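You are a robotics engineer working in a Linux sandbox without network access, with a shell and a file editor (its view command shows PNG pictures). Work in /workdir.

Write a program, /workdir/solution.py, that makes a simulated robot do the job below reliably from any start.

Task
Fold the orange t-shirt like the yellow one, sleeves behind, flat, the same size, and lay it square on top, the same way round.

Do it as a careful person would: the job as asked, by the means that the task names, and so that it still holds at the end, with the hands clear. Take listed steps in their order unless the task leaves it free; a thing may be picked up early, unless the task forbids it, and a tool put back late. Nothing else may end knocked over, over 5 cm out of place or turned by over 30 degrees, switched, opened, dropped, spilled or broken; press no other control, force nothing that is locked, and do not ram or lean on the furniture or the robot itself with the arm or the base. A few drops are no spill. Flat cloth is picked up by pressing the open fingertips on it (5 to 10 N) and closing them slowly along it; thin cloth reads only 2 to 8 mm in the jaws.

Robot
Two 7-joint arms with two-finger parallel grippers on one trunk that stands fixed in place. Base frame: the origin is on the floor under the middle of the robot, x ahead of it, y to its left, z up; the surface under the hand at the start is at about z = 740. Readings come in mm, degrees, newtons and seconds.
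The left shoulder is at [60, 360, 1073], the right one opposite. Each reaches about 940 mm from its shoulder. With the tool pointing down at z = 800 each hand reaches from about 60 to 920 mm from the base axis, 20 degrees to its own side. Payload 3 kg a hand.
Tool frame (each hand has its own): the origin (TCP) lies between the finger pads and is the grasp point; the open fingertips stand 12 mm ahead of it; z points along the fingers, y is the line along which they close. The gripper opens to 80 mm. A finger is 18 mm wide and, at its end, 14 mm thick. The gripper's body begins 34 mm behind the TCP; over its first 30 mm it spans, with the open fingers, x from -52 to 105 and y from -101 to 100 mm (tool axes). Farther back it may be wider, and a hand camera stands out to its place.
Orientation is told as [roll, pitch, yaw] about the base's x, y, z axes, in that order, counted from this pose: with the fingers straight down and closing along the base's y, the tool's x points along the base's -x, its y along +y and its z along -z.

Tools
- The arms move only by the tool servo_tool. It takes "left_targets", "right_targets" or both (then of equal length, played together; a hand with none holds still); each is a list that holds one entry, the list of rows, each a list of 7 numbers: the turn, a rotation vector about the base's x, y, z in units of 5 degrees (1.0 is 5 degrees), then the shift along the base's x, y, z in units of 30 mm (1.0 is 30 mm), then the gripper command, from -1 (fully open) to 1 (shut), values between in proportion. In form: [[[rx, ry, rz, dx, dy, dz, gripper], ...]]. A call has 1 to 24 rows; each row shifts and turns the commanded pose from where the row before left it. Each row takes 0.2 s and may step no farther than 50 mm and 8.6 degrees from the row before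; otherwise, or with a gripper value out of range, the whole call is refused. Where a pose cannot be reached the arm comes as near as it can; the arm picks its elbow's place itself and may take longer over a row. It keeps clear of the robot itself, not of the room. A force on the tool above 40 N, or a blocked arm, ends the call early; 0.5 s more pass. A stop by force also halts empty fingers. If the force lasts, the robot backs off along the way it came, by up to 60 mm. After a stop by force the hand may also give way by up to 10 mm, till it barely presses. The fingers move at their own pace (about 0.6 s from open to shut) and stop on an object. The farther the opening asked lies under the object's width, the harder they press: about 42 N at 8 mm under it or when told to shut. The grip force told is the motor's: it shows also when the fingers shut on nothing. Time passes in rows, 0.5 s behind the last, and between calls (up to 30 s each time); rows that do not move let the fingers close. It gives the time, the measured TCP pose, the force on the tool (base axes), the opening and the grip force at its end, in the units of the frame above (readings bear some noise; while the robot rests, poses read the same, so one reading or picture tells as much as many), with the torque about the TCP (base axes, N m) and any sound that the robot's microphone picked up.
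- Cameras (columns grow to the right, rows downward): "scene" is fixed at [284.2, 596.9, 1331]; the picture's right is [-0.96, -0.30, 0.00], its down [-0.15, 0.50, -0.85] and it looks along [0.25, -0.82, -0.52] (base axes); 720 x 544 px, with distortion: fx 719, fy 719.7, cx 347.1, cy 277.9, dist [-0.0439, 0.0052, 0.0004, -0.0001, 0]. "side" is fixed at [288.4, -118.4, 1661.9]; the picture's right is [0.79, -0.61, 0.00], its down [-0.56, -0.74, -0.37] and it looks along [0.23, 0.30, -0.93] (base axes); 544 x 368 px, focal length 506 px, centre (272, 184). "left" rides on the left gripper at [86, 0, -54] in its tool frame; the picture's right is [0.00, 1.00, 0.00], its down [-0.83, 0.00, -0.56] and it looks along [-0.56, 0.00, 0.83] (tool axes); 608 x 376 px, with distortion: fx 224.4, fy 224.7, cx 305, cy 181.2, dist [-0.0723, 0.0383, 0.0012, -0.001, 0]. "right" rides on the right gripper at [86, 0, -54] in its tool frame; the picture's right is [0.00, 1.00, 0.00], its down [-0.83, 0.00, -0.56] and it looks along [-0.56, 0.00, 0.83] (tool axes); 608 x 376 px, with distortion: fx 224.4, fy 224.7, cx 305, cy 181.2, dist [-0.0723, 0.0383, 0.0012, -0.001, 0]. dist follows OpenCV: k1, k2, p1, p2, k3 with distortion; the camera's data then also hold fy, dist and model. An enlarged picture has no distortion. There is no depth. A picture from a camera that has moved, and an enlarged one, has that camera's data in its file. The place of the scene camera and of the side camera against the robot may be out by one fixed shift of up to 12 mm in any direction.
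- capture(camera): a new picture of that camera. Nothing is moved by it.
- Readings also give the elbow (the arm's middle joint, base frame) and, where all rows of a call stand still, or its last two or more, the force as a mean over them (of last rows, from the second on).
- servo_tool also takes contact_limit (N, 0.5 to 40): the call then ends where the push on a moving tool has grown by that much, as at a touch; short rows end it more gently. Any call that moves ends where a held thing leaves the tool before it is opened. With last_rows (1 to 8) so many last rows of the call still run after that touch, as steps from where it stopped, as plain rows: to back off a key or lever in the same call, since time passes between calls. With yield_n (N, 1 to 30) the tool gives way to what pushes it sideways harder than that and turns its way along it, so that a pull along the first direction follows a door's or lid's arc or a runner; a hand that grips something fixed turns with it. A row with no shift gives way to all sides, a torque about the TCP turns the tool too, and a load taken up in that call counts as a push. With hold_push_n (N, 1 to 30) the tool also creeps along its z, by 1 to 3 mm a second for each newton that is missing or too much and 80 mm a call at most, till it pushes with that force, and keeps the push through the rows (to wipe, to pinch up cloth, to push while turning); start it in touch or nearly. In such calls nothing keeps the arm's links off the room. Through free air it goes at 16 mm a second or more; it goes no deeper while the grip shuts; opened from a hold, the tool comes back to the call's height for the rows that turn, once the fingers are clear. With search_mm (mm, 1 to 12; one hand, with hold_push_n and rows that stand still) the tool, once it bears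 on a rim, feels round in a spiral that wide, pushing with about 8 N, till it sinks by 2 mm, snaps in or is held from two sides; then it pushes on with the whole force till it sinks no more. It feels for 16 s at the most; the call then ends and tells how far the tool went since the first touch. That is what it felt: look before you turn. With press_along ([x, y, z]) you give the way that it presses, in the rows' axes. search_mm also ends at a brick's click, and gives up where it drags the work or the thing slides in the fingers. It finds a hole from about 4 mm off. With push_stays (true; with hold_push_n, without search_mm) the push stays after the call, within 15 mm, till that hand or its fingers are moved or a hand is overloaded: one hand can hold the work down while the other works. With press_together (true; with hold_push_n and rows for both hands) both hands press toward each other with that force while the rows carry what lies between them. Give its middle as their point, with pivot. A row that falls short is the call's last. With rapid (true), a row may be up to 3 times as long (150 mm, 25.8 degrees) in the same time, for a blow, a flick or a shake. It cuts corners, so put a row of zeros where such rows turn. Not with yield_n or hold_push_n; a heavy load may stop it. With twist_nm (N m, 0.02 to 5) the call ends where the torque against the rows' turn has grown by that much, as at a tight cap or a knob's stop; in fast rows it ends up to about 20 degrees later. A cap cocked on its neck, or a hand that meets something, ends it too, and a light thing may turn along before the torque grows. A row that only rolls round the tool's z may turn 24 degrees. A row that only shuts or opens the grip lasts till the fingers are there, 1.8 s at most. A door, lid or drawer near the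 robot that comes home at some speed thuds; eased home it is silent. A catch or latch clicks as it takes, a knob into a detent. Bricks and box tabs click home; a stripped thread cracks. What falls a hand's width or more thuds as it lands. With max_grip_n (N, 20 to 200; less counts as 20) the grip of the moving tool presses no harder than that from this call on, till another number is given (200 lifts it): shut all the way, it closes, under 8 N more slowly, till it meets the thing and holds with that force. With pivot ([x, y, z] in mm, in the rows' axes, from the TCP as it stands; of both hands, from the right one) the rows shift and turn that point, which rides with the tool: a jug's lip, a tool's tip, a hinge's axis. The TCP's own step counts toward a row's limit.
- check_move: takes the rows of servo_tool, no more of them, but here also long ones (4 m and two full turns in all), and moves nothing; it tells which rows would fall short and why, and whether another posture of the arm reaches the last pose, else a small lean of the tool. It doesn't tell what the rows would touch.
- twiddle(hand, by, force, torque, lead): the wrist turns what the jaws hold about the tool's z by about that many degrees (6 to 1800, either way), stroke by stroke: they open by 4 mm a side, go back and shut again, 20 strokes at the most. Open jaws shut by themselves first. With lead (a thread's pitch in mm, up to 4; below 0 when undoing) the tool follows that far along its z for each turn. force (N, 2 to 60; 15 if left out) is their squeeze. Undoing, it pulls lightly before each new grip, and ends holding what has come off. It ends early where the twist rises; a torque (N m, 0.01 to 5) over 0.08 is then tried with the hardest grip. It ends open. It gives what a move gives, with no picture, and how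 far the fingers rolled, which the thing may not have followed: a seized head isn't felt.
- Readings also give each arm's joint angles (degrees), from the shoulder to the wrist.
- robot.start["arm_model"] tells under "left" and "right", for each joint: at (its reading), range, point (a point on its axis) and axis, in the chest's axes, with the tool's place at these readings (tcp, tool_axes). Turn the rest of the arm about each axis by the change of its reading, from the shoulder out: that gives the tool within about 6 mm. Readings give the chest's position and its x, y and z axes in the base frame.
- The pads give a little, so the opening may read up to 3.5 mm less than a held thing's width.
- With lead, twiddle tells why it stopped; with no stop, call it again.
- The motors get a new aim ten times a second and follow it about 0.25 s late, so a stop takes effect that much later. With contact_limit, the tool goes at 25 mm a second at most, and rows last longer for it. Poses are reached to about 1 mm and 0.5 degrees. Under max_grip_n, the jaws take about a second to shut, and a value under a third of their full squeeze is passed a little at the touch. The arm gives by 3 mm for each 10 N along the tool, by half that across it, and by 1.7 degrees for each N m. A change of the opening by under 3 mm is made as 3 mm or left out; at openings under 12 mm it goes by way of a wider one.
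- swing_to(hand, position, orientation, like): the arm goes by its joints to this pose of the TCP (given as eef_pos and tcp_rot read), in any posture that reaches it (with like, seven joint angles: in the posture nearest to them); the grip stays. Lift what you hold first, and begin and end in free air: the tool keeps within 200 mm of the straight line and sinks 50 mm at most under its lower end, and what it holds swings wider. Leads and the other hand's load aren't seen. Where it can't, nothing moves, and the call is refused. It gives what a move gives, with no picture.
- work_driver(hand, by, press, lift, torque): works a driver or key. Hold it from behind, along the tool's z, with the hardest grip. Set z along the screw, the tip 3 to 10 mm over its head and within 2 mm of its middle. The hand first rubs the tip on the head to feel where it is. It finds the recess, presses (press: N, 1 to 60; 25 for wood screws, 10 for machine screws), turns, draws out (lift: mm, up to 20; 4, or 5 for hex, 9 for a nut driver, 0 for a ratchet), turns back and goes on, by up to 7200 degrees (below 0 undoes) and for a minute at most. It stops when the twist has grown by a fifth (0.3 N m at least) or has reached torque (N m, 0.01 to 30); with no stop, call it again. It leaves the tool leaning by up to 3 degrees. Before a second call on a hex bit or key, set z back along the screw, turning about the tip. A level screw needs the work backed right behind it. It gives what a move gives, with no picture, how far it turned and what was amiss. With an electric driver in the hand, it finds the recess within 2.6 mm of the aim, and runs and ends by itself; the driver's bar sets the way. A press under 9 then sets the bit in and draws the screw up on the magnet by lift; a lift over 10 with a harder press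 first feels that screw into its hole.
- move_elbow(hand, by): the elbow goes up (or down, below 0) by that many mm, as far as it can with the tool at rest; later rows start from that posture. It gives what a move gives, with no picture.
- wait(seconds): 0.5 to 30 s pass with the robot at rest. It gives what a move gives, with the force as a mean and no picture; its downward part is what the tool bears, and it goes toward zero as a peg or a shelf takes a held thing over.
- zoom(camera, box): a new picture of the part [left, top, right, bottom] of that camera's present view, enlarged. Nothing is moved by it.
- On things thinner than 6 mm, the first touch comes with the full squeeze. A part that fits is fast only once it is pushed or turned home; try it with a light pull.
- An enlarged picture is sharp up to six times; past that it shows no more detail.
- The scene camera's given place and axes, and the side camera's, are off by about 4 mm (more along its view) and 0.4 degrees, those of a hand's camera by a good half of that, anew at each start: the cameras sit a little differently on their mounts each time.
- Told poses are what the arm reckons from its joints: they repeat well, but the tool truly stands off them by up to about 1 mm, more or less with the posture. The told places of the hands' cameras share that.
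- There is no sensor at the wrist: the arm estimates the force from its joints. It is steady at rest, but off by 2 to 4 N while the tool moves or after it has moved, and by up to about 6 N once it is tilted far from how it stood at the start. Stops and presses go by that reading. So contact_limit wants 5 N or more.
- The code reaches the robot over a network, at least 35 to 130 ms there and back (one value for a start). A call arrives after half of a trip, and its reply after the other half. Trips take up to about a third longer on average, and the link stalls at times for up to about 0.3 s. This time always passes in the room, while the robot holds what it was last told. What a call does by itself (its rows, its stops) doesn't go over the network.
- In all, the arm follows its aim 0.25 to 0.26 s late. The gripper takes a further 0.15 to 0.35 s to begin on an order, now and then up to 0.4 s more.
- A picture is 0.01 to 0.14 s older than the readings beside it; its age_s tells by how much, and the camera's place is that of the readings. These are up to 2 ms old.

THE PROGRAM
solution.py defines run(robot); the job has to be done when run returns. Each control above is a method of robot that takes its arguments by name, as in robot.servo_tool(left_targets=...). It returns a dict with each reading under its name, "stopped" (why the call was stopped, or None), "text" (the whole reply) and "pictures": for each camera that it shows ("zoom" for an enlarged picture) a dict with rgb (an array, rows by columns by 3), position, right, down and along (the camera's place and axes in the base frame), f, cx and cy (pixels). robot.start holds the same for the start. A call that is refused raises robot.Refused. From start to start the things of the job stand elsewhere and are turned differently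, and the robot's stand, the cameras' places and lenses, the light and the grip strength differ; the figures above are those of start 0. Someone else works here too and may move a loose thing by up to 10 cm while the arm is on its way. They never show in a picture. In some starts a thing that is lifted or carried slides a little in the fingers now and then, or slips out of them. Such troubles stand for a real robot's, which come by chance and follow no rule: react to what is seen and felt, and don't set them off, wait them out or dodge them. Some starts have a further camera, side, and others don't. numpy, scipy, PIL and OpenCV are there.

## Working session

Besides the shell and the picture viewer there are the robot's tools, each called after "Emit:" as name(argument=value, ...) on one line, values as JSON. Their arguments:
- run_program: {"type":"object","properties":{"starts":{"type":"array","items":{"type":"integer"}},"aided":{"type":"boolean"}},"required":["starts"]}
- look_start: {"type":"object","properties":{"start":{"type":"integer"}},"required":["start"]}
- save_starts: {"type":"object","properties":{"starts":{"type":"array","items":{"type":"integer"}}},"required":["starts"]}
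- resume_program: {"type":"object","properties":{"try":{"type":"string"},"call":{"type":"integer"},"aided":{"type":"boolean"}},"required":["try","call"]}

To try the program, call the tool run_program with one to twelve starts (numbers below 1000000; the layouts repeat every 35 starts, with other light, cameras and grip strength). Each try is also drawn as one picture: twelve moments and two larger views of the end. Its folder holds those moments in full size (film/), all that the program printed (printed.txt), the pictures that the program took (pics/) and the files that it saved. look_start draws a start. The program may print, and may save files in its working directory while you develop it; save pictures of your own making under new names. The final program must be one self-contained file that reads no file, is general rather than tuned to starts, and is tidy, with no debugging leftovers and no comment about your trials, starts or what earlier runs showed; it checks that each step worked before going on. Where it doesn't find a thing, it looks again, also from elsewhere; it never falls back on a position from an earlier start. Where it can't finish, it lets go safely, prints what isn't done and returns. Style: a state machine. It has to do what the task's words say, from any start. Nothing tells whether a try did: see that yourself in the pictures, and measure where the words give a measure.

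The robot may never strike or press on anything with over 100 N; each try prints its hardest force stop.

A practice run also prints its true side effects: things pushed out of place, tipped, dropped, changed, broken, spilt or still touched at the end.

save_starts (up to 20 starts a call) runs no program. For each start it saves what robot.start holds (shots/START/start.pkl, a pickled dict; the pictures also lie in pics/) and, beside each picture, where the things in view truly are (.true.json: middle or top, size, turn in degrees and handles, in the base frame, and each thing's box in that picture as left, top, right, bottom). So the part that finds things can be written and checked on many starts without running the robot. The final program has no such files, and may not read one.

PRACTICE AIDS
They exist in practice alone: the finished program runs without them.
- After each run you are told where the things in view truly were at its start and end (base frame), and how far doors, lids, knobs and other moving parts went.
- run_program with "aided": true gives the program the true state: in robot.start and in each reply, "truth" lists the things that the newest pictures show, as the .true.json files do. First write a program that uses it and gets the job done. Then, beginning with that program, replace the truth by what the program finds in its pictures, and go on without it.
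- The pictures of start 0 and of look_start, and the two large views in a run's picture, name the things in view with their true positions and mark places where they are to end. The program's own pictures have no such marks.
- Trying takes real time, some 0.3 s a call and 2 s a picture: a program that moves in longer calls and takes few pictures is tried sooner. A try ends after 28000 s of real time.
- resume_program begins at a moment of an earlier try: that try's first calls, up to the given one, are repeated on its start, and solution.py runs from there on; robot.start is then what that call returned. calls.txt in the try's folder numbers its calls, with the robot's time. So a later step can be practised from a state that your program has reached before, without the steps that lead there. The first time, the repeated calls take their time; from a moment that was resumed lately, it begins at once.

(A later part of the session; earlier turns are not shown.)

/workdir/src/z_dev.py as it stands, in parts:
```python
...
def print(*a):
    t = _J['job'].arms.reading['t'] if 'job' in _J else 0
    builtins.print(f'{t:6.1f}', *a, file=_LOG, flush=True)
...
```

```bash
cd /workdir && cat src/d_job.py
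```

```text
# ---------------------------------------------------------------- the job

class Job:
    """A state machine: each state checks what it is handed and names the next state."""

    ATTEMPTS = 5

    def __init__(self, robot):
        self.arms = Arms(robot)
        self.table = None
        self.pile = None
        self.pile_top = None
        self.shirt_at = None
        self.holder = None
        self.corner_held = False
        self.sleeve_side = 0
        self.hang = None
        self.diagonal = None
        self.frame = None
        self.cloth = None
        self.untouched = True
        self.drawn_out = False
        self.tried = []
        self.pile_home = None
        self.folded = set()

    def run(self):
        in_the_air = (self.take_corner, self.change_hands, self.lay_out)
        essential = (self.begin, self.pick_up, self.push_pile_back)
        latest = {self.take_off: 1500, self.pick_up: 2000}
        state, visits = self.begin, Counter()
        while state is not None:
            name = state.__name__
            visits[name] += 1
            if self.arms.reading["t"] > latest.get(state, np.inf):
                raise Trouble("it did not come out neat in several tries")
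            if visits[name] > self.ATTEMPTS * (2 if state in essential else 1):
                if state in essential:
                    raise Trouble(f"{name} keeps failing")
                self.let_go()
                state = self.pick_up
                continue
            print("state:", name)
            try:
                state, done = state(), state
                if done == self.pick_up:
                    visits.clear()
            except Trouble as trouble:
                print("trouble:", trouble)
                self.let_go()
                if isinstance(trouble, Spoilt) or state in in_the_air:
                    state = self.pick_up

    def give_up(self):
        self.let_go()
        if self.pile_is_away():
            with suppress(Trouble, self.arms.robot.Refused):
                self.push_pile(self.pile.frame.local(self.pile_home)[1])

    # ------------------------------------------------------------ looking

    def survey(self):
        """Maps the table from two heights of view with both hand cameras."""
        for shift in (0, 120, -120):
            views = []
            for x, z, pitch in ((490, 1230, 20), (600, 1250, 0)):
                self.arms.move(Leg({hand: Goal((x, 80 + shift + 190 * SIDE[hand], z), rot(0, pitch), OPEN)
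                                    for hand in HANDS}))
                views += [self.arms.view(hand) for hand in HANDS]
            table = Table(views, self.table)
            if len(table.shirt) > 500 and len(table.pile) > 500:
                self.table = table
                self.shirt_at = table.shirt.mean(0)
                if self.pile and np.linalg.norm(table.pile.mean(0) - self.pile.frame.origin) > 30:
                    self.pile.frame = Frame(table.pile.mean(0), self.pile.frame.heading)
                return
        raise Trouble("the shirt and the pile are not both in sight")

    def view_from_above(self, centre, radius, z, hand=None):
        hand = hand or min(HANDS, key=lambda h: span(h, centre))
        self.arms.move(Leg({hand: overlooking(hand, centre, radius, z), OTHER[hand]: parked(OTHER[hand])}))
        for each in HANDS:
            self.arms.unwind(each)
        return self.arms.view(hand)

    def look(self, radius=280, z=TABLE + 6):
        """The whole shirt from above; where it is not, the table is searched again."""
        for attempt in range(4):
            view = self.view_from_above(self.shirt_at, radius + 25 * attempt, z)
            cloth = Cloth(view, self.shirt_at, z)
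            if cloth.area < 12000:
                self.survey()
                continue
            self.shirt_at = cloth.middle()
            if cloth.whole:
                return cloth
        raise Trouble("the shirt is not in sight")

    def measure_pile(self):
        """The yellow shirt's outline; the first time, its height is felt as well."""
        centre = self.table.pile.mean(0) if self.pile is None else self.pile.frame.origin
        for _ in range(4):
            level = TABLE + 30 if self.pile_top is None else self.pile_top - 17
            view = self.view_from_above(centre, 200, level, "left")
            outline = yellow_points(view, centre, level)
            if outline is None:
                self.survey()
                centre = self.table.pile.mean(0)
                continue
            self.pile = Square(outline)
            centre = self.pile.frame.origin
            if self.pile_top is not None:
                return
            self.arms.move(Leg({"left": Goal(vec(*centre, TABLE + 120), rot(), 40)}))
            height = self.arms.feel("left", TABLE + 10)
            self.pile_top = height if TABLE + 12 < height < TABLE + 100 else None
        raise Trouble("the pile is not in sight")

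    # ------------------------------------------------------------ handling

    def is_clear(self, goal):
        """Whether fingers and housing keep off the pile and off tall things at this goal."""
        tips = [(x, side * (goal.opening / 2 + 14), -12) for x in (-9, 9) for side in (1, -1)]
        points = goal.position + goal.rotation.apply(np.vstack([HOUSING, tips]))
        beside = abs(self.pile.frame.local(points)) - (self.pile.width / 2, self.pile.length / 2)
        on_pile = (beside.max(1) < 10) & (points[:, 2] < self.pile_top)
        on_tall = (self.table.read("headroom", points) < 15) & (points[:, 2] < TALL)
        return not (on_pile | on_tall).any()

    def pinch_goal(self, hand, place, rotation, opening, top=TABLE + 4):
        """The goal for a pinch at this place, or None where the hand has no room."""
        goal = pinching(hand, place, rotation, opening, top, self.arms.floor)
        in_reach = overreach(hand, goal.position, goal.rotation) < 8
        return goal if in_reach and self.table.read("inland", place) > 5 and self.is_clear(goal) else None

    def pinch(self, cloth, down):
        """Presses the open fingertips on the cloth at each hand's goal and shuts them."""
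        arms = self.arms
        pair = len(down) == 2
        nearest = min(goal.position[0] for goal in down.values())

        def above(height, x=0, apart=0, rows=1):
            return Leg({hand: goal._replace(position=goal.position + (
                pair * max(0, x - nearest), pair * apart * SIDE[hand], height))
                for hand, goal in down.items()}, rows=rows)

        # Near the trunk the hands come in low from in front, or the shoulders wind up.
        idle = {hand: parked(hand) for hand in HANDS if hand not in down}
        arms.move(Leg({**idle, **above(125, 430, 45).goals}))
        for hand in down:
            arms.unwind(hand)
        arms.move(above(70, 380), above(62))
        for hand, goal in down.items():
            if cloth is not None and not cloth.still_at(arms.view(hand), goal.position - (0, 0, 12)):
                raise Trouble("the shirt is not where it was")
        with suppress(Bump):
            arms.move(above(12), above(-4, rows=3))
        if any(arms.position(hand)[2] > goal.position[2] + 15 for hand, goal in down.items()):
            raise Trouble("something is under the hand")
        arms.pinch_up(down)
        self.check_grip(down)

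    def check_grip(self, hands):
        if not all(self.arms.holds(hand) for hand in hands):
            raise Trouble("there is no cloth in the fingers")

    def let_go(self):
        """Puts down on the table whatever is held, and lifts the open hands."""
        arms = self.arms
        arms.floor = TABLE
        holding = [hand for hand in HANDS if arms.holds(hand)]
        try:
            if holding and max(arms.position(hand)[2] for hand in holding) > TABLE + 130:
                place = laying_place(self.table, 0)
                self.shirt_at = place.world((0, -150))
                if len(holding) == 2:
                    half = np.linalg.norm(arms.position("left") - arms.position("right")) / 2
                    legs = [abreast(place, half, d, z, 15) for d, z in ((-280, 1150), (-50, 810))]
                else:
                    hand = holding[0]
                    arms.unwind(hand)
                    legs = [Leg({OTHER[hand]: parked(OTHER[hand])})]
                    legs += [Leg({hand: Goal(place.at(0, d, z), rot(0, 0, -45 * SIDE[hand]))})
                             for d, z in ((-260, 1150), (-30, 800))]
                arms.move(*legs)
        except Trouble as trouble:
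            print("trouble:", trouble)
        try:
            arms.move(grip(HANDS, 50), Leg({hand: Goal(
                vec(*arms.position(hand)[:2], max(arms.position(hand)[2], TABLE + 190))) for hand in HANDS}))
        except Trouble as trouble:
            print("trouble:", trouble)

    def draw(self, cloth, yoke):
        """Lifts the shirt by its shoulders and draws it toward the robot, flat and face down."""
        arms = self.arms
        half, inset = SHOULDER_GRIP
        down = {}
        for hand in HANDS:
            places = yoke.world([(SIDE[hand] * (half - u), inset + d - u / 2)
                                 for u in (0, 12, 24, 36) for d in range(0, 16, 3)])
            rotation = rot(0, 0, wrap(yoke.heading) - 90 * SIDE[hand])
            goals = (self.pinch_goal(hand, place, rotation, 44)
                     for place in places[cloth.grid.read(cloth.depth, places) > 6])
            down[hand] = next(filter(None, goals), None)
        if None in down.values():
            raise Spoilt("there is no room for the hands")
        self.pinch(cloth, down)
        half = np.linalg.norm(down["left"].position - down["right"].position) / 2
        self.frame = frame = folding_place(self.table)
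        far = max((d for d in range(400, 470, 5) if all(
            span(hand, frame.world((SIDE[hand] * half, d))) < 910 for hand in HANDS)), default=400)
        half = min(half, SHOULDER_GRIP[0]) + 2
        arms.move(arms.raised(HANDS, 150), abreast(frame, half, 230, TABLE + 450),
                  abreast(frame, half, far - 15, TABLE + 450), pause(HANDS, 0.4))
        self.check_grip(HANDS)
        arms.move(abreast(frame, half, far, TABLE + 400), abreast(frame, half, inset + 14, TABLE + 28),
                  grip(HANDS, 36))
        arms.move(arms.raised(HANDS, 90))
        self.shirt_at = frame.world((0, LENGTH / 2))

    def fold_over(self, cloth, side, start, end, opening, height, slant=0.0, back=None):
        """One hand carries a point of the edge over in an arc and smooths it down."""
        frame = self.frame
        hand = HAND_AT[side]
        far = {h: max(span(h, frame.world(start)), span(h, frame.world(end))) for h in HANDS}
        if far[hand] > max(790, far[OTHER[hand]]):
            hand = OTHER[hand]
        shifts = [vec(-side * u, d) for u in range(0, 60, 4) for d in range(-40, 41, 4)]
        for shift in sorted(shifts, key=np.linalg.norm):
            place = frame.world(start + shift)
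            outer = frame.world(start + shift + (side * (opening / 2 + 12), 0))
            if cloth.grid.read(cloth.depth, place) < 6 or self.table.read("inland", outer) < -8:
                continue
            goal = self.pinch_goal(hand, place, rot(0, 0, frame.heading + slant), opening)
            if goal:
                break
        else:
            raise Spoilt("there is no room for the hand")
        start, end = start + shift, end + shift * (-1, 1)
        while span(hand, frame.world(end)) > 866 and end[1] > LENGTH - 70:
            end = end - (0, 2)
        self.pinch(cloth, {hand: goal})
        radius, onward = np.linalg.norm(end - start) / 2, unit(end - start)
        arc = [Goal(frame.at(*(start + (end - start) * (1 - np.cos(angle)) / 2),
                             TABLE + 17 + height * radius * np.sin(angle) + 14 * angle / np.pi),
                    rot(0, 0, frame.heading + slant * (1 - angle / np.pi)))
               for angle in np.radians([45, 90, 135, 180])]
        if end[1] > LENGTH / 2:
            onward = vec(-side, 0)
        stroke = 22
        if back is not None:
            arc += [Goal(frame.at(*(end + back) / 2, TABLE + 50)), Goal(frame.at(*back, TABLE + 36))]
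            end, onward, stroke = back, vec(side, 0), 10
        self.arms.move(*(Leg({hand: goal}, 30) for goal in arc), grip([hand], 26),
                       Leg({hand: Goal(frame.at(*(end + stroke * onward), TABLE + 36))}),
                       Leg({hand: Goal(frame.at(*(end + (stroke + 3) * onward), TABLE + 130))}))

    def fold_sleeve(self, cloth, side, points):
        """The lower sleeve is doubled back, or its weight would drag it out when the packet hangs."""
        start = points[np.argmax(points @ (side, 0.1))] + (-17 * side, 2)
        end = vec(side * (self.pile.width + 14) - start[0], start[1] - 13)
        if side < 0 and DOUBLE:
            self.fold_over(cloth, side, start, end - (side * 26, -3), 44, 0.7, back=vec(side * 36, end[1] + 12))
        else:
            self.fold_over(cloth, side, start, end, 44, 0.7)

    def fold_hem(self, cloth, side, points):
        corner = points[np.argmax(points @ (side, 0.15))]
        slant = np.clip(heading_of((corner[1] - 205, corner[0] - 25 * side)), -30, 30)
        start = corner + Frame((0, 0), slant).world((-14 * side, -16))[::-1]
        end = vec(side * (self.pile.width - HALF_WIDTH + 31), LENGTH - 18)
        self.fold_over(cloth, side, start, end, 40, 0.8, slant)
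        self.folded.add(side)

    def pinch_pair(self, cloth, frame, d, half, top, splay):
        """Both hands pinch across the strip or the packet; next to the pile one stands steeper."""
        for leans in ((splay, splay), (14, 26), (26, 14), (4, 26), (26, 4)):
            goals = {hand: abreast(frame, half, d, top, lean).goals[hand] for hand, lean in zip(HANDS, leans)}
            down = {hand: self.pinch_goal(hand, goal.position[:2], goal.rotation, 44, top)
                    for hand, goal in goals.items()}
            if None not in down.values():
                return self.pinch(cloth, down)
        raise Spoilt("there is no room for the hands")

    def transfer(self, cloth, packet):
        """Takes the packet by its fold and draws it onto the pile from the far side."""
        arms, target, top, inset = self.arms, self.pile.frame, self.pile_top, 14
        frame = packet.frame.moved(d=-packet.length / 2)
        local = frame.local(cloth.points)
        fold = local[local[:, 1] < 45, 0]
        frame = frame.moved(u=(fold.min() + fold.max()) / 2)
        half = np.clip(np.ptp(fold) / 2 - 8, 66, 75)
        splay = SPLAY + 0.45 * (75 - half)
        self.pinch_pair(cloth, frame, inset, half - 2, TABLE + 16, splay)
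        high = top + self.pile.length + 4
        far, end = touchdown(target), inset + 15 - packet.length / 2
        arms.move(abreast(frame, half, inset + 25, TABLE + 120, splay),
                  abreast(frame, half, inset + 130, high + 25, splay))
        arms.floor = top
        arms.move(abreast(target, half, far - 40, high + 15, splay),
                  abreast(target, half, far, high - 2, splay), pause(HANDS, 0.6))
        self.check_grip(HANDS)
        arms.move(abreast(target, half, end + 8, top + 44, splay, step=30),
                  abreast(target, half, end, top + 34, splay), grip(HANDS, 30))
        arms.move(arms.raised(HANDS, 70))
        arms.floor = TABLE
        arms.move(Leg({"right": Goal(arms.aim["right"].position + (0, -200, 80))}))
        self.shirt_at = target.origin

    def push_pile(self, by):
        """The left hand's open fingers push the pile along itself by its lowest shirt."""
        frame, way = self.pile.frame, np.sign(by)
        # On the way out the packet lies on the pile, and the hand leans away from it.
        rotation = rot(0, -22 if by > 0 else 0, frame.heading)

        def tips(travel, height, step=48.0):
            place = frame.at(0, way * (travel - self.pile.length / 2 - 8), TABLE + height)
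            return Leg({"left": Goal(place + 12 * rotation.apply([0, 0, 1]), rotation, OPEN)}, step)

        self.arms.move(Leg({"right": parked("right")}), tips(20, 170))
        self.arms.unwind("left")
        self.arms.move(tips(-20, 110), tips(-20, 13))
        for _ in range(5):
            with suppress(Bump):
                self.arms.move(tips(abs(by), 13, 6))
                break
        self.arms.move(tips(abs(by) - 25, 16, 25), tips(abs(by) - 30, 160))
        self.pile.frame = frame.moved(d=by)

    def pile_is_away(self):
        return self.pile_home is not None and self.pile.frame.local(self.pile_home)[1] > 42

    # ------------------------------------------------------------ states

    def begin(self):
        self.arms.move(Leg({hand: Goal((540, 260 * SIDE[hand], 1150), rot(0, 10), OPEN) for hand in HANDS}))
        for hand in HANDS:
            self.arms.unwind(hand, always=True)
        self.survey()
        self.measure_pile()
        return self.pick_up

    def pick_up(self):
        """Lifts the shirt by a sleeve if one can be told, else by a corner that stands out."""
        if not self.untouched:
            self.survey()
        cloth = self.look(210 if self.untouched else 280, TABLE + 8)
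        options = []
        for frame, side, misfit in (cloth.find(YOKE), cloth.find(FLANK)):
            place = frame.world((side * SLEEVE_GRIP[0], SLEEVE_GRIP[1]))
            if misfit < 4 and cloth.grid.read(cloth.depth, place) > 4:
                hand = HAND_AT[-side if cloth.face_up else side]
                options.append((hand, place, frame.heading + 90 - 30 * side, True))
        if self.drawn_out:
            place, heading = cloth.blunt_end()
            options.append((min(HANDS, key=lambda hand: span(hand, place)), place, heading, True))
        for place, heading in cloth.loose_corners():
            hand = "right" if span("right", place) < max(830, span("left", place)) else "left"
            options.append((hand, place, heading, False))
        for hand, place, heading, known in options:
            goals = [self.pinch_goal(hand, place, rot(0, 0, wrap(heading + turn, 0, 180)), 35)
                     for turn in (0, 20, -20, 45, -45, 90)]
            tried = sum(np.linalg.norm(place - other) < 20 for other in self.tried)
            if any(goals) and tried < 2:
                break
        else:
            raise Trouble("there is no corner to take")
        self.tried.append(place)
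        self.pinch(cloth, {hand: next(filter(None, goals))})
        self.tried, self.drawn_out = [], False
        self.holder, self.corner_held = hand, known or self.untouched
        self.sleeve_side = SIDE[hand] if self.corner_held else 0
        self.untouched = False
        self.arms.move(self.arms.raised([hand], 100), Leg({hand: Goal(rotation=rot())}))
        return self.take_corner

    def take_corner(self):
        """The free hand takes the lowest tip of the hanging shirt."""
        arms, holder, taker = self.arms, self.holder, OTHER[self.holder]
        self.hang = hanging_place(self.table)
        poses = watching(taker, self.hang)
        approach = poses[-1][0]
        for turn, plumb in ((180, 0.4), (125, 0.0), (70, 0.0)):
            held = Goal(vec(*self.hang, TABLE + 650), rot(0, 0, approach + turn * SIDE[taker]))
            arms.move(Leg({holder: held, taker: poses[0][1]}), pause(HANDS, 1.6))
            views = []
            for _, pose in poses:
                arms.move(Leg({taker: pose}))
                views.append(arms.view(taker))
            self.check_grip([holder])
            tip = lowest_tip(views, arms.position(holder), plumb)
            self.diagonal = arms.position(holder)[2] - tip[2]
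            rotation = rot(0, -70, approach)
            ahead, place = rotation.apply([0, 0, -1]), tip + (0, 0, 16)
            arms.move(Leg({taker: Goal(place - 110 * ahead, rotation)}),
                      Leg({taker: Goal(place + 5 * ahead)}, 30), grip([taker], SHUT))
            if arms.holds(taker):
                across = self.corner_held and DIAGONAL[0] < self.diagonal < DIAGONAL[1]
                return self.lay_out if across else self.change_hands
            arms.move(grip([taker], OPEN), Leg({taker: Goal(place - 130 * ahead)}))
        raise Trouble("the hanging tip was missed")

    def change_hands(self):
        """Leaves the shirt to the hand that took its lowest tip, which is surely a corner."""
        arms, holder = self.arms, self.holder
        half = np.clip(self.diagonal / 2 - 40, 90, 200)
        arms.move(abreast(Frame(self.hang, 0), half, 0, TABLE + 420))
        self.check_grip(HANDS)
        outward = arms.aim[holder].position + (0, 120 * SIDE[holder], 40)
        arms.move(grip([holder], OPEN), Leg({holder: Goal(outward)}))
        self.holder, self.corner_held, self.sleeve_side = OTHER[holder], True, 0
        return self.take_corner

    def lay_out(self):
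        """Draws the shirt out by its diagonal and lays it down with the shoulders free."""
        arms = self.arms
        half = (self.diagonal - 15) / 2
        place = laying_place(self.table, self.sleeve_side)
        end = abreast(place, half - 2, 0, TABLE + 30)
        for hand, goal in end.goals.items():
            if self.table.read("room", goal.position) < 130:
                end.goals[hand] = goal._replace(position=vec(*goal.position[:2], self.pile_top + 28))
        arms.move(abreast(place, half - 32, -260, TABLE + 390), abreast(place, half, -340, TABLE + 330))
        self.check_grip(HANDS)
        arms.move(end, grip(HANDS, 36))
        arms.move(arms.raised(HANDS, 90))
        self.shirt_at, self.drawn_out = place.world((0, -130)), not self.sleeve_side
        # A sleeve that was caught in the air is twisted, and would spoil the hold on its shoulder.
        return self.draw_flat if self.sleeve_side else self.pick_up

    def draw_flat(self):
        self.survey()
        cloth = self.look()
        yoke, _, misfit = cloth.find(YOKE)
        if cloth.face_up or misfit > 4.5 or abs(wrap(yoke.heading)) > 75:
            return self.pick_up
        self.draw(cloth, yoke)
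        return self.check_flat

    def check_flat(self):
        cloth = self.look()
        frame, errors = cloth.find_body(self.frame)
        if cloth.face_up or np.percentile(errors, 85) > 14:
            return self.pick_up
        collar = frame.world(trace(YOKE[2:], 10)[0])
        misfit = abs(cloth.grid.read(cloth.depth, collar[self.table.read("inland", collar) > -8]))
        if misfit.sum() > 17 * len(collar):
            self.draw(cloth, frame)
            return self.check_flat
        self.frame, self.cloth, self.folded = frame, cloth, set()
        return self.fold_sides

    def fold_sides(self):
        """Folds the sleeves onto the back, then the hem corners, till a strip is left."""
        for _ in range(9):
            cloth, self.cloth = self.cloth or self.look(), None
            local = self.frame.local(cloth.points)
            upper, lower = local[local[:, 1] < 225], local[local[:, 1] > 260]
            if cloth.face_up or min(len(upper), len(lower)) < 4000:
                return self.pick_up
            folds = [(fold, side, points)
                     for fold, points, spare in ((self.fold_sleeve, upper, 60), (self.fold_hem, lower, 20))
                     for side in (-1, 1)
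                     if (side * points[:, 0]).max() > self.pile.width / 2 + spare
                     or (fold == self.fold_hem and side not in self.folded)]
            if not folds:
                self.cloth = cloth
                return self.turn_over
            fold, side, points = folds[0]
            fold(cloth, side, points)
        return self.pick_up

    def turn_over(self):
        """Both hands bring the collar end over onto the hem, so that the front comes on top."""
        arms = self.arms
        cloth, self.cloth = self.cloth or self.look(), None
        box, width, length = box_of(cloth.points, self.frame.heading)
        if length < 0.7 * LENGTH:
            return self.carry
        if length > LENGTH + 35 or abs(width - self.pile.width) > 30 or cloth.area < 0.81 * width * length:
            raise Spoilt("the strip is out of shape")
        local = box.local(cloth.points)
        collar, hem = (box.world(((band[:, 0].min() + band[:, 0].max()) / 2, d))
                       for d in (45 - length / 2, length / 2 - 70)
                       for band in [local[abs(local[:, 1] - d) < 20]])
        frame, half, splay = Frame(collar, heading_of(hem - collar)).moved(d=-45), 68, SPLAY + 3
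        inset = next((d for d in range(28, 80, 2) if self.table.read(
            "inland", frame.world([(-half, d), (half, d)])).min() > 18), 80)

        def landing(pull):
            """Where the hands let go; a pull takes up slack, which has to be made good."""
            return 2 * self.pile.length - inset - 25 - pull + min(pull, 24)

        def across(d, z, opening=None, step=49.0, apart=0):
            return abreast(frame, half + apart, d, TABLE + z, splay, opening, step)

        def fits(d, z):
            return all(self.is_clear(goal) and span(hand, goal.position) < 828
                       for hand, goal in across(d, z, 30).goals.items())

        # Drawing the strip toward the robot keeps the hem in reach and the hands off the pile.
        pulls = [0] + [pull for pull in range(30, 240, 10) if frame.world((0, inset - pull))[0] > 250]
        pull = next((pull for pull in pulls if fits(landing(pull) + 60, 35)), min(pulls[-1], 60))
        start, end = inset - pull, landing(pull)
        rise = next((rise for rise in range(0, 40, 4) if fits(end + 35, 35 + rise)), 0)
        onward = next((d for d in (60, 50, 40) if fits(end + d, 40 + rise)), 35)
        self.pinch_pair(cloth, frame, inset, half - 1, TABLE + 8, splay)
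        radius = (end - start) / 2
        legs = [across(start, 40, step=40)] if pull else []
        legs += [across(start + radius * (1 - np.cos(angle)),
                        25 + 0.8 * radius * np.sin(angle) + (10 + rise) * angle / np.pi)
                 for angle in np.radians([60, 120, 180])]
        arms.move(*legs, grip(HANDS, 30), across(end + onward, 40 + rise, step=25),
                  across(end + onward, 140, apart=60))
        self.shirt_at = frame.world((0, end - 60))
        return self.carry

    def carry(self):
        """Lays the packet on the pile; a pile that the right hand cannot span is drawn near."""
        cloth = self.look(200, TABLE + 14)
        packet = Packet(cloth, self.frame.heading)
        if not packet.matches(self.pile, 36):
            return self.pick_up
        self.measure_pile()
        pile = self.pile.frame
        if (touchdown(pile) < 65 and self.pile_home is None
                and span("left", pile.world((0, self.pile.length / 2 + 27))) < 830):
            return self.draw_pile_near
        self.transfer(cloth, packet)
        return self.check_pile

    def draw_pile_near(self):
        """If a short way will nearly do, the pile is drawn no farther than it may stay."""
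        self.pile_home = self.pile.frame.origin
        wanted = 80 - touchdown(self.pile.frame)
        self.push_pile(-(min(wanted, 140) if wanted > 50 else min(wanted, 34)))
        return self.carry

    def check_pile(self):
        """The packet has to cover the pile squarely, with nothing sticking out."""
        pile = self.pile
        cloth = self.look(200, self.pile_top + 12)
        packet = Packet(cloth, pile.frame.heading)
        size, local = vec(pile.width, pile.length), pile.frame.local(cloth.points)
        beyond = np.concatenate([local.max(0), -local.min(0)]) - np.tile(size / 2, 2)
        aside = (abs(pile.frame.local(cloth.pile)) - size / 2).max(1)
        in_place = np.count_nonzero((aside > 25) & (aside < 60)) < 300
        square = abs(packet.frame.heading - pile.frame.heading) < 7
        print("edges beyond the pile's:", beyond.round())
        if packet.matches(pile, 23) and in_place and square and -22 < beyond.min() and beyond.max() < 14:
            return self.push_pile_back
        self.cloth = cloth
        return self.take_off

    def take_off(self):
        """Takes a badly laid packet off the pile by its shoulder, to be folded anew."""
        cloth, self.cloth = self.cloth or self.look(200, self.pile_top + 12), None
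        places = cloth.grid.xy[cloth.depth > min(26, cloth.depth.max() - 1)]
        too_far = np.maximum(span("left", places) - 820, 0)
        place = places[np.argmax(self.pile.frame.local(places) @ (0.5, 1) - 3 * too_far)]
        rotation = rot(0, 0, self.pile.frame.heading)
        self.pinch(cloth, {"left": pinching("left", place, rotation, 40, self.pile_top + 14, self.pile_top)})
        self.holder, self.corner_held, self.sleeve_side = "left", False, 0
        self.arms.move(self.arms.raised(["left"], 300))
        return self.take_corner

    def push_pile_back(self):
        """Pushes a pile that was drawn near back to its place; the packet shows how far it went."""
        if not self.pile_is_away():
            return None
        frame = self.pile.frame
        before = self.look(200, self.pile_top + 12).middle()
        self.push_pile(frame.local(self.pile_home)[1])
        self.shirt_at = self.pile.frame.origin
        went = self.look(200, self.pile_top + 12).middle() - before
        self.pile.frame = Frame(frame.origin + went, frame.heading)
        return self.push_pile_back


def run(robot):
    job = Job(robot)
    try:
        job.run()
        print("The orange t-shirt lies folded on the pile.")
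    except (Trouble, robot.Refused) as trouble:
        job.give_up()
        print("Not done: the orange t-shirt does not lie neatly folded on the pile;", trouble)
```

```bash
cd /workdir && cat src/z_dev.py; ls runs/033_start645 runs/033_start658; echo; grep -v '!!' runs/033_start645/log.txt | cut -c1-260 | tail -40
```

```text
# ======== development tail
import pickle, os, time, traceback, builtins
_LOG = open('log.txt', 'w'); _LOOKS = []; _J = {}; _T0 = time.time()
def print(*a):
    t = _J['job'].arms.reading['t'] if 'job' in _J else 0
    builtins.print(f'{t:6.1f}', *a, file=_LOG, flush=True)
def _r(x):
    return np.round(x).astype(int).tolist()
_truth = {}; _CAP = 262; _S = int(re.sub(r'\D', '', os.getcwd().split('start')[-1]) or 0); DOUBLE = _S not in (630, 635, 639, 643, 651)
def _wrap(cls, name, after):
    f = getattr(cls, name)
    def g(self, *a, **k):
        if cls is Job: _J['job'] = self
        out = f(self, *a, **k); after(self, out, *a, **k); return out
    g.__name__ = name; setattr(cls, name, g)
class _Spy:
    def __init__(s, r): s._r = r; s.n = 0
    def __getattr__(s, k):
        v = getattr(s._r, k)
        if k in ('start', 'Refused') or not callable(v): return v
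        def f(**kw):
            o = v(**kw); s.n += 1
            if 'contact_limit' in kw: print('  feel', str(o['stopped'])[55:85], o['left_eef_pos'], o['left_ft_force']); return o
            if o.get('t', 0) > _CAP: raise TimeoutError('cap')
            for t in o.get('truth') or []: _truth[t['name'].split()[-2]] = t
            if o['stopped'] or 'short by' in o['text']:
                print('!!', s.n, [l[:150] for l in o['text'].split('\n') if not re.match(r'(t:|left_|right_|chest|left j|right j|stops so)', l)], *[(_r(o[h+'_eef_pos']), _r(o[h+'_joint angles'])) for h in HANDS])
            for p in (o.get('pictures') or {}).values(): _J['pic'] = p
            return o
        return f
def _looked(self, cloth, *a, **k):
    st = [f.name for f in traceback.extract_stack() if f.name not in ('g', '_looked', 'look')][-1]
    T = _truth.get('orange', {})
    print('  look', st, 'call', self.arms.robot.n, 'area', int(cloth.area), 'up' if cloth.face_up else '', '' if cloth.whole else 'CUT', 'top', T.get('top_z'))
    _LOOKS.append((st, _J['pic'], T, _r(cloth.middle()), (self.pile.frame.origin, self.pile.frame.heading, self.pile.width, self.pile.length) if self.pile else None)); pickle.dump(_LOOKS, open('looks.pkl', 'wb'))
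_wrap(Job, 'look', _looked)
_wrap(Job, 'run', lambda *a: None)
_wrap(Job, 'measure_pile', lambda s, o: print('  pile', _r(s.pile.frame.origin), round(s.pile.frame.heading, 1), _r([s.pile.width, s.pile.length, s.pile_top]), _truth.get('yellow', {}).get('centre'), _truth.get('yellow', {}).get('yaw')))
_wrap(Job, 'pinch', lambda s, o, c, t, *a, **k: print('  pinch call', s.arms.robot.n, *[f"{h[0]}{_r(s.arms.position(h))} F{s.arms.reading[h+'_ft_force'][2]} w{s.arms.reading[h+'_width']} q{_r(s.arms.reading[h+'_joint angles'])}" for h in t]))
_wrap(Cloth, 'find', lambda s, o, sh: print('  yoke' if sh is YOKE else '  flank', _r(o[0].origin), round(o[0].heading), o[1], round(o[2], 1)))
_wrap(Cloth, 'find_body', lambda s, o, g: print('  body', _r(o[0].origin), round(o[0].heading, 1), np.percentile(o[1], [50, 85, 100]).round(1), 'collar', np.mean(abs(s.grid.read(s.depth, o[0].world(trace(YOKE[2:], 10)[0])))).round(1), 'plan', _r(g.origin), g.heading))
_wrap(Packet, '__init__', lambda s, o, *a: print('  packet', _r([s.width, s.length]), round(s.filled, 2), round(s.frame.heading, 1)))
_wrap(Job, 'check_grip', lambda s, o, hs: len(hs) == 2 and print('  held', traceback.extract_stack()[-3].name, *[(_r(s.arms.position(h)), s.arms.reading[h+'_ft_force']) for h in hs], _truth.get('orange', {}).get('own_corners')))
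_back = Job.push_pile_back
def push_pile_back(self):
    nxt = _back(self)
    if nxt is None and _FORCE:
        print('DONE; forced redo'); self.pile_home = None; return self.take_off
    return nxt
Job.push_pile_back = push_pile_back; _FORCE = False
_tip = lowest_tip
def lowest_tip(views, top, plumb):
    t = _tip(views, top, plumb); o = _truth.get('orange', {}).get('own_corners')
    print('  tip', _r(t), 'len', round(top[2] - t[2]), o and min(o, key=lambda p: p[2]), o and [int(p[2]) for p in o]); return t
_run = run
def run(robot):
    try: _run(_Spy(robot))
    except Exception: print(traceback.format_exc())
    print('end real', int(time.time() - _T0))
runs/033_start645:
calls.txt
film
film.png
log.txt
looks.pkl
pics
printed.txt
solution.py

runs/033_start658:
calls.txt
film
film.png
log.txt
looks.pkl
pics
printed.txt
solution.py

 234.2 trouble: a place is out of reach
 235.5 state: turn_over
 246.1 trouble: a place is out of reach
 248.6 state: pick_up
 258.9 trouble: a place is out of reach
 260.4 state: pick_up
 261.7 Traceback (most recent call last):
  File "solution.py", line 1391, in run
    try: _run(_Spy(robot))
         ~~~~^^^^^^^^^^^^^
  File "solution.py", line 1328, in run
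    job.run()
    ~~~~~~~^^
  File "solution.py", line 1348, in g
    out = f(self, *a, **k); after(self, out, *a, **k); return out
  File "solution.py", line 789, in run
    state, done = state(), state
                  ~~~~~^^
  File "solution.py", line 1091, in pick_up
    self.survey()
    ~~~~~~~~~~~^^
  File "solution.py", line 811, in survey
    self.arms.move(Leg({hand: Goal((x, 80 + shift + 190 * SIDE[hand], z), rot(0, pitch), OPEN)
    ~~~~~~~~~~~~~~^^^^^^^^^^^^^^^^^^^^^^^^^^^^^^^^^^^^^^^^^^^^^^^^^^^^^^^^^^^^^^^^^^^^^^^^^^^^
                        for hand in HANDS}))
                        ^^^^^^^^^^^^^^^^^^^^
  File "solution.py", line 564, in move
    self.follow(path)
    ~~~~~~~~~~~^^^^^^
  File "solution.py", line 581, in follow
    self.reading = self.robot.servo_tool(**{
                   ~~~~~~~~~~~~~~~~~~~~~^^^^
        hand + "_targets": [self.rows(hand, path[:done])] for hand in last})
        ^^^^^^^^^^^^^^^^^^^^^^^^^^^^^^^^^^^^^^^^^^^^^^^^^^^^^^^^^^^^^^^^^^^^
  File "solution.py", line 1358, in f
    if o.get('t', 0) > _CAP: raise TimeoutError('cap')
                             ^^^^^^^^^^^^^^^^^^^^^^^^^
TimeoutError: cap

 261.7 end real 2454
```

```bash
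cd /workdir && grep -v '!!' runs/033_start658/log.txt | cut -c1-300 | tail -32; cat runs/033_start658/printed.txt | tail -8 | cut -c1-400
```

```text
    try: _run(_Spy(robot))
         ~~~~^^^^^^^^^^^^^
  File "solution.py", line 1328, in run
    job.run()
    ~~~~~~~^^
  File "solution.py", line 1348, in g
    out = f(self, *a, **k); after(self, out, *a, **k); return out
  File "solution.py", line 789, in run
    state, done = state(), state
                  ~~~~~^^
  File "solution.py", line 1380, in push_pile_back
    nxt = _back(self)
  File "solution.py", line 1318, in push_pile_back
    self.push_pile(frame.local(self.pile_home)[1])
    ~~~~~~~~~~~~~~^^^^^^^^^^^^^^^^^^^^^^^^^^^^^^^^
  File "solution.py", line 1067, in push_pile
    self.arms.move(tips(-20, 110), tips(-20, 13))
    ~~~~~~~~~~~~~~^^^^^^^^^^^^^^^^^^^^^^^^^^^^^^^
  File "solution.py", line 564, in move
    self.follow(path)
    ~~~~~~~~~~~^^^^^^
  File "solution.py", line 581, in follow
    self.reading = self.robot.servo_tool(**{
                   ~~~~~~~~~~~~~~~~~~~~~^^^^
        hand + "_targets": [self.rows(hand, path[:done])] for hand in last})
        ^^^^^^^^^^^^^^^^^^^^^^^^^^^^^^^^^^^^^^^^^^^^^^^^^^^^^^^^^^^^^^^^^^^^
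  File "solution.py", line 1358, in f
    if o.get('t', 0) > _CAP: raise TimeoutError('cap')
                             ^^^^^^^^^^^^^^^^^^^^^^^^^
TimeoutError: cap

 261.2 end real 2612
```

```bash
cd /workdir && grep -v '^ \{2,\}\(File\|[~^a-z]\)' runs/033_start645/log.txt | awk '$1>140 && $1<215' | cut -c1-330 | head -24; echo; grep -v '^ \{2,\}\(File\|[~^a-z]\)' runs/033_start658/log.txt | awk '$1>175 && $1<262' | cut -c1-330 | head -50
```

```text
 149.9   look fold_sides call 79 area 72112   top 785.0
 162.5   pinch call 85 l[760, 123, 754] F7.6 w4.3 q[11, 60, 10, 74, -12, 46, 56]
 168.0   look fold_sides call 88 area 69224   top 785.0
 168.0 state: turn_over
 176.1   held pinch ([408, 82, 759], [-0.8, -0.2, 6.3]) ([402, -61, 760], [-0.4, -1.2, 4.3]) [[796.0, 54.0, 769.0], [793.0, -37.0, 758.0], [508.0, -24.0, 759.0], [461.0, 3.0, 776.0]]
 176.1   pinch call 94 l[408, 82, 759] F6.3 w2.6 q[15, 28, 26, 140, 90, 8, -144] r[402, -61, 760] F4.3 w3.2 q[-9, 39, 50, 143, 62, -9, -120]
 176.1 !! 95 ['left hand out of reach, approached as far as the arm can: row 6 (row 6: joint 6, 7 at its end (1 is at the shoulder); short by 11.0 mm and 0.0 degrees'] ([430, 77, 897], [-30, 43, 72, 121, 143, -33, -209]) ([432, -58, 908], [-10, 3, 49, 147, 49, 23, -95])
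 178.8 !! 96 ['left hand out of reach, approached as far as the arm can: row 1 (row 1: joint 6, 7 at its end (1 is at the shoulder); short by 44.0 mm and 1.0 degrees'] ([433, 77, 897], [-29, 43, 72, 121, 142, -33, -209]) ([474, -57, 907], [-10, 9, 45, 141, 40, 22, -92])
 179.5 !! 97 ['left hand out of reach, approached as far as the arm can: row 1 (row 1: joint 6, 7 at its end (1 is at the shoulder); short by 38.0 mm and 1.0 degrees'] ([437, 77, 896], [-29, 44, 72, 120, 142, -33, -209]) ([495, -58, 907], [-10, 12, 43, 138, 35, 23, -90])
 180.3 !! 98 ['left hand out of reach, approached as far as the arm can: row 1 (row 1: joint 6, 7 at its end (1 is at the shoulder); short by 36.0 mm and 1.0 degrees'] ([441, 77, 897], [-29, 44, 72, 120, 142, -33, -208]) ([505, -58, 908], [-10, 13, 42, 137, 34, 23, -89])
 181.0 !! 99 ['left hand out of reach, approached as far as the arm can: row 1 (row 1: joint 6, 7 at its end (1 is at the shoulder); short by 34.0 mm and 1.0 degrees'] ([446, 77, 896], [-29, 44, 72, 119, 141, -33, -209]) ([509, -58, 908], [-9, 14, 41, 136, 33, 24, -88])
 181.8 !! 100 ['left hand out of reach, approached as far as the arm can: row 1 (row 1: joint 6, 7 at its end (1 is at the shoulder); short by 32.0 mm and 1.0 degrees'] ([449, 77, 896], [-29, 44, 72, 119, 141, -32, -208]) ([512, -58, 907], [-9, 14, 41, 136, 32, 24, -88])
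 182.5 !! 101 ['left hand out of reach, approached as far as the arm can: row 1 (row 1: joint 6, 7 at its end (1 is at the shoulder); short by 31.0 mm and 2.0 degrees'] ([452, 76, 896], [-29, 44, 72, 119, 141, -33, -208]) ([514, -58, 909], [-9, 14, 40, 135, 31, 24, -87])
 183.2 !! 102 ['left hand out of reach, approached as far as the arm can: row 1 (row 1: joint 6, 7 at its end (1 is at the shoulder); short by 30.0 mm and 1.0 degrees'] ([455, 76, 896], [-29, 45, 71, 118, 140, -33, -208]) ([514, -58, 908], [-9, 14, 40, 135, 31, 24, -87])
 184.0 !! 103 ['left hand out of reach, approached as far as the arm can: row 1 (row 1: joint 6, 7 at its end (1 is at the shoulder); short by 28.0 mm and 1.0 degrees'] ([458, 76, 896], [-29, 45, 71, 118, 140, -33, -208]) ([514, -58, 908], [-9, 14, 41, 136, 32, 24, -88])
 184.8 !! 104 ['left hand out of reach, approached as far as the arm can: row 1 (row 1: joint 6, 7 at its end (1 is at the shoulder); short by 27.0 mm and 2.0 degrees'] ([460, 76, 896], [-28, 45, 71, 118, 140, -33, -208]) ([515, -58, 908], [-9, 14, 41, 135, 32, 24, -88])
 185.5 !! 105 ['left hand out of reach, approached as far as the arm can: row 1 (row 1: joint 6, 7 at its end (1 is at the shoulder); short by 26.0 mm and 2.0 degrees'] ([464, 76, 896], [-28, 45, 71, 117, 139, -33, -208]) ([515, -58, 908], [-9, 14, 41, 135, 32, 24, -88])
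 186.4 !! 106 ['left hand out of reach, approached as far as the arm can: row 1 (row 1: joint 6, 7 at its end (1 is at the shoulder); short by 25.0 mm and 2.0 degrees'] ([466, 76, 896], [-28, 45, 71, 117, 139, -34, -208]) ([515, -58, 908], [-9, 14, 41, 135, 32, 24, -88])
 187.1 !! 107 ['left hand out of reach, approached as far as the arm can: row 1 (row 1: joint 6, 7 at its end (1 is at the shoulder); short by 24.0 mm and 2.0 degrees'] ([467, 76, 896], [-28, 45, 71, 117, 139, -33, -208]) ([515, -58, 908], [-9, 14, 40, 135, 31, 24, -87])
 187.9 trouble: a place is out of reach
 187.9 !! 108 ['left hand out of reach, approached as far as the arm can: row 1 (row 1: joint 6, 7 at its end (1 is at the shoulder); short by 34.0 mm and 2.0 degrees'] ([463, 74, 906], [-28, 43, 71, 117, 142, -33, -209]) ([495, -65, 948], [-10, 4, 42, 138, 34, 31, -86])
 189.0 !! 109 ['left hand out of reach, approached as far as the arm can: row 1 (row 1: joint 6, 7 at its end (1 is at the shoulder); short by 30.0 mm and 2.0 degrees'] ([460, 72, 913], [-29, 42, 72, 118, 142, -33, -208]) ([486, -69, 968], [-11, -1, 42, 139, 36, 35, -86])
 189.7 !! 110 ['left hand out of reach, approached as far as the arm can: row 1 (row 1: joint 6, 7 at its end (1 is at the shoulder); short by 30.0 mm and 2.0 degrees'] ([457, 72, 918], [-29, 41, 72, 118, 143, -33, -208]) ([480, -70, 978], [-10, -3, 42, 139, 36, 37, -86])
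 190.6 !! 111 ['left hand out of reach, approached as far as the arm can: row 1 (row 1: joint 6, 7 at its end (1 is at the shoulder); short by 27.0 mm and 2.0 degrees'] ([456, 71, 922], [-29, 40, 73, 118, 143, -33, -207]) ([479, -72, 983], [-10, -4, 42, 139, 37, 38, -86])

 175.6   held pinch ([540, 82, 759], [0.9, -2.4, 7.0]) ([537, -62, 759], [0.2, -0.8, 6.3]) [[925.0, 86.0, 764.0], [906.0, -14.0, 757.0], [646.0, -2.0, 756.0], [612.0, -25.0, 781.0]]
 175.6   pinch call 102 l[540, 82, 759] F7.0 w3.4 q[16, 35, 14, 125, 56, 17, -117] r[537, -62, 759] F6.3 w7.1 q[-9, 42, 35, 129, 6, 6, -78]
 182.1 state: carry
 185.8   look carry call 105 area 34700 up  top 781.0
 185.8   packet [176, 222] 0.94 1.0
 188.7   pile [727, 337] 31.7 [188, 229, 781] [725.0, 339.0, 771.0] -58.0
 188.7 state: draw_pile_near
 201.9 state: carry
 205.1   look carry call 114 area 34544 up  top 781.0
 205.1   packet [176, 220] 0.94 1.5
 207.7   pile [628, 270] 32.7 [188, 229, 781] [627.0, 271.0, 771.0] -57.0
 219.4   held pinch ([602, 82, 760], [0.2, -2.0, 7.1]) ([605, -69, 761], [1.0, 0.5, 3.1]) [[761.0, 20.0, 750.0], [750.0, -18.0, 753.0], [695.0, -15.0, 756.0], [710.0, 54.0, 754.0]]
 219.4   pinch call 125 l[602, 82, 760] F7.1 w6.2 q[-2, 44, 27, 112, -31, 29, -43] r[605, -69, 761] F3.1 w6.8 q[-7, 46, 32, 116, 10, 16, -86]
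 224.8   held transfer ([656, 377, 1013], [0.5, -3.1, 0.4]) ([736, 250, 1016], [1.2, -0.4, 0.8]) [[699.0, 324.0, 830.0], [729.0, 306.0, 837.0], [719.0, 313.0, 908.0], [682.0, 346.0, 877.0]]
 231.3 state: check_pile
 238.8   look check_pile call 133 area 33020 up  top 832.0
 238.8   packet [180, 209] 0.97 28.3
 238.8 edges beyond the pile's: [ -4. -19.   6.   3.]
 238.8 state: push_pile_back
 239.9   look push_pile_back call 135 area 33204 up  top 832.0
 244.8 !! 138 ['stopped in row 18 (left hand): the force on the tool passed its limit at 40 N (the readings are from after the stop); the commanded pose is now the me'] ([585, 237, 773], [38, 33, -26, 132, -44, 3, 93]) ([601, -479, 954], [-24, 10, 12, 125, -2, 46, -11])
 249.0 !! 139 ['stopped in row 7 (left hand): the force on the tool passed its limit at 40 N (the readings are from after the stop); the commanded pose is now the mea'] ([607, 254, 775], [32, 33, -22, 129, -42, 6, 88]) ([601, -478, 954], [-24, 10, 12, 125, -2, 46, -11])
 250.9 !! 140 ['stopped in row 4 (left hand): the force on the tool passed its limit at 40 N (the readings are from after the stop); the commanded pose is now the mea'] ([617, 258, 776], [30, 34, -21, 128, -41, 6, 87]) ([601, -479, 954], [-24, 10, 12, 125, -2, 46, -11])
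 253.4 !! 142 ['stopped in row 4 (left hand): the force on the tool passed its limit at 40 N (the readings are from after the stop); the commanded pose is now the mea'] ([608, 256, 776], [32, 34, -23, 130, -41, 5, 88]) ([601, -479, 954], [-24, 10, 11, 125, -2, 46, -11])
 254.6 trouble: stopped in row 4 (left hand): the force on the tool passed its limit at 40 N (the readings are from after the stop); the commanded pose is now the measured one
 256.6 state: push_pile_back
 258.7   look push_pile_back call 145 area 32120 up  top 832.0
 261.2 Traceback (most recent call last):
 261.2 end real 2612
```

```bash
cd /workdir && for f in $(grep -l 'draw_pile_near' runs/02[5-9]_*/log.txt runs/03*/log.txt); do echo "== $f L$(( $(echo $f | sed 's/.*start\([0-9]*\).*/\1/') % 35 ))"; awk '/state: draw_pile_near/{p=1} /state: carry/{p=0} /state: push_pile_back/{p=1} /state: take_off/{p=0} p' $f | grep -E 'state|!!|trouble|DONE|lies' | sed -E "s/\['stopped in row ([0-9]+).*'\]/STOP \1/" | cut -c1-150 | head -8; done; python - <<'E'
import pickle
s=pickle.load(open('shots/0/start.pkl','rb'))
for h in ('left','right'):
    m=s['arm_model'][h]
    print(h,{k:v for k,v in m.items() if k!='joints'} if isinstance(m,dict) else m)
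    for j in m.get('joints',[]): print(j)
E
```

```text
== runs/025_start504/log.txt L14
 178.5 state: draw_pile_near
 231.6 state: push_pile_back
 241.0 !! 136 ['left hand out of reach, approached as far as the arm can: row 6 (row 6: joint 6, 7 at its end (1 is at the shoulder); short by 5.0 mm 
 242.9 !! 137 ['left hand out of reach, approached as far as the arm can: row 1 (row 1: joint 6, 7 at its end (1 is at the shoulder); short by 16.0 mm
 243.7 !! 138 ['left hand out of reach, approached as far as the arm can: row 1 (row 1: joint 6, 7 at its end (1 is at the shoulder); short by 11.0 mm
 244.4 !! 139 ['left hand out of reach, approached as far as the arm can: row 1 (row 1: joint 6, 7 at its end (1 is at the shoulder); short by 12.0 mm
 245.2 !! 140 ['left hand out of reach, approached as far as the arm can: row 1 (row 1: joint 6, 7 at its end (1 is at the shoulder); short by 11.0 mm
 245.9 !! 141 ['left hand out of reach, approached as far as the arm can: row 1 (row 1: joint 6, 7 at its end (1 is at the shoulder); short by 10.0 mm
== runs/025_start518/log.txt L28
 200.7 state: draw_pile_near
== runs/029_start539/log.txt L14
 198.3 state: draw_pile_near
 238.5 state: push_pile_back
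 243.7 !! 145 STOP 6 ([372, 444, 768], [-18, 20, 17, 152, 109, -5, -102]) ([599, -481, 950], [-11, 10, -1, 125, 1, 45, -13])
 246.4 trouble: stopped in row 6 (left hand): the force on the tool passed its limit at 40 N (the readings are from after the stop); the commanded pos
 250.1 state: push_pile_back
 256.8 !! 151 STOP 10 ([422, 451, 764], [68, 46, -60, 153, 122, 34, -88]) ([599, -482, 951], [-11, 10, -1, 125, 1, 45, -13])
 261.6 trouble: stopped in row 10 (left hand): the force on the tool passed its limit at 40 N (the readings are from after the stop); the commanded po
 263.6 state: push_pile_back
== runs/029_start551/log.txt L26
 259.6 state: draw_pile_near
== runs/029_start552/log.txt L27
 210.8 state: draw_pile_near
 247.9 state: push_pile_back
 247.9 The orange t-shirt lies folded on the pile.
== runs/029_start553/log.txt L28
 206.0 state: draw_pile_near
 246.6 state: push_pile_back
 253.1 !! 144 STOP 8 ([566, 228, 774], [42, 32, -29, 135, -47, 2, 98]) ([599, -483, 950], [-3, 10, -10, 125, 2, 45, -15])
 255.3 trouble: stopped in row 8 (left hand): the force on the tool passed its limit at 40 N (the readings are from after the stop); the commanded pos
 258.2 state: push_pile_back
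 265.5 !! 150 STOP 9 ([579, 235, 769], [37, 33, -25, 132, -49, 4, 99]) ([599, -483, 950], [-3, 10, -10, 125, 2, 45, -15])
 267.8 trouble: stopped in row 9 (left hand): the force on the tool passed its limit at 40 N (the readings are from after the stop); the commanded pos
 270.6 state: push_pile_back
== runs/031_start574/log.txt L14
 181.3 state: draw_pile_near
 222.5 state: push_pile_back
 227.9 !! 130 STOP 18 ([431, 450, 771], [-7, 26, -11, 164, -16, -33, 9]) ([599, -482, 949], [-3, 10, -10, 125, 2, 45, -14])
 233.2 !! 132 ['left hand out of reach, approached as far as the arm can: row 1 (row 1: joint 6 at its end (1 is at the shoulder); short by 7.0 mm and
 234.0 !! 133 ['left hand out of reach, approached as far as the arm can: row 1 (row 1: joint 6 at its end (1 is at the shoulder); short by 18.0 mm an
 238.6 state: push_pile_back
 238.6 DONE; forced redo
== runs/031_start587/log.txt L27
 185.2 state: draw_pile_near
 233.0 state: push_pile_back
 233.0 DONE; forced redo
== runs/031_start588/log.txt L28
 437.8 state: draw_pile_near
== runs/032_start621/log.txt L26
 193.8 state: draw_pile_near
== runs/032_start623/log.txt L28
 201.5 state: draw_pile_near
== runs/033_start656/log.txt L26
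 196.1 state: draw_pile_near
 238.6 state: push_pile_back
 238.6 The orange t-shirt lies folded on the pile.
== runs/033_start658/log.txt L28
 188.7 state: draw_pile_near
 238.8 state: push_pile_back
 244.8 !! 138 STOP 18 ([585, 237, 773], [38, 33, -26, 132, -44, 3, 93]) ([601, -479, 954], [-24, 10, 12, 125, -2, 46, -11])
 249.0 !! 139 STOP 7 ([607, 254, 775], [32, 33, -22, 129, -42, 6, 88]) ([601, -478, 954], [-24, 10, 12, 125, -2, 46, -11])
 250.9 !! 140 STOP 4 ([617, 258, 776], [30, 34, -21, 128, -41, 6, 87]) ([601, -479, 954], [-24, 10, 12, 125, -2, 46, -11])
 253.4 !! 142 STOP 4 ([608, 256, 776], [32, 34, -23, 130, -41, 5, 88]) ([601, -479, 954], [-24, 10, 11, 125, -2, 46, -11])
 254.6 trouble: stopped in row 4 (left hand): the force on the tool passed its limit at 40 N (the readings are from after the stop); the commanded pos
 256.6 state: push_pile_back
left {'at': [10.22, -2.71, 5.32, 121.14, 0.29, 61.54, 15.41], 'range': [[-164.0, 164.0], [-99.0, 99.0], [-164.0, 164.0], [6.0, 174.0], [-164.0, 164.0], [-33.0, 179.0], [-209.0, 119.0]], 'point': [[60.0, 360.0, 0.0], [60.0, 360.0, 0.0], [45.3, 362.7, 315.6], [124.7, 340.6, 319.5], [488.0, 240.1, 209.2], [488.0, 240.1, 209.2], [572.9, 216.7, 102.3]], 'axis': [[0.0, 0.0, -1.0], [0.1774, 0.9841, 0.0], [0.0466, -0.0084, -0.9989], [0.2678, 0.9635, 0.0044], [-0.8478, 0.2335, 0.4761], [0.2655, 0.9641, 0.0], [-0.0005, 0.0002, 1.0]], 'slides': [False, False, False, False, False, False, False], 'tcp': [572.9, 216.7, 2.3], 'tool_axes': [[-1.0, -0.0001, -0.0005], [-0.0001, 1.0, -0.0002], [0.0005, -0.0002, -1.0]]}
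right {'at': [7.09, 4.62, 4.68, 123.75, -0.49, 51.66, 12.01], 'range': [[-164.0, 164.0], [-99.0, 99.0], [-164.0, 164.0], [6.0, 174.0], [-164.0, 164.0], [-33.0, 179.0], [-209.0, 119.0]], 'point': [[60.0, -360.0, 0.0], [60.0, -360.0, 0.0], [85.2, -356.9, 315.0], [165.7, -340.1, 308.4], [510.4, -267.1, 134.8], [510.4, -267.1, 134.8], [596.5, -248.8, 27.8]], 'axis': [[0.0, 0.0, 1.0], [-0.1234, 0.9924, 0.0], [0.0799, 0.0099, 0.9968], [-0.2038, 0.979, 0.0066], [0.7669, 0.1638, -0.6205], [-0.209, 0.9779, -0.0001], [-0.0002, -0.0002, -1.0]], 'slides': [False, False, False, False, False, False, False], 'tcp': [596.5, -248.8, -72.2], 'tool_axes': [[-1.0, -0.001, 0.0002], [-0.001, 1.0, -0.0002], [-0.0002, -0.0002, -1.0]]}
```

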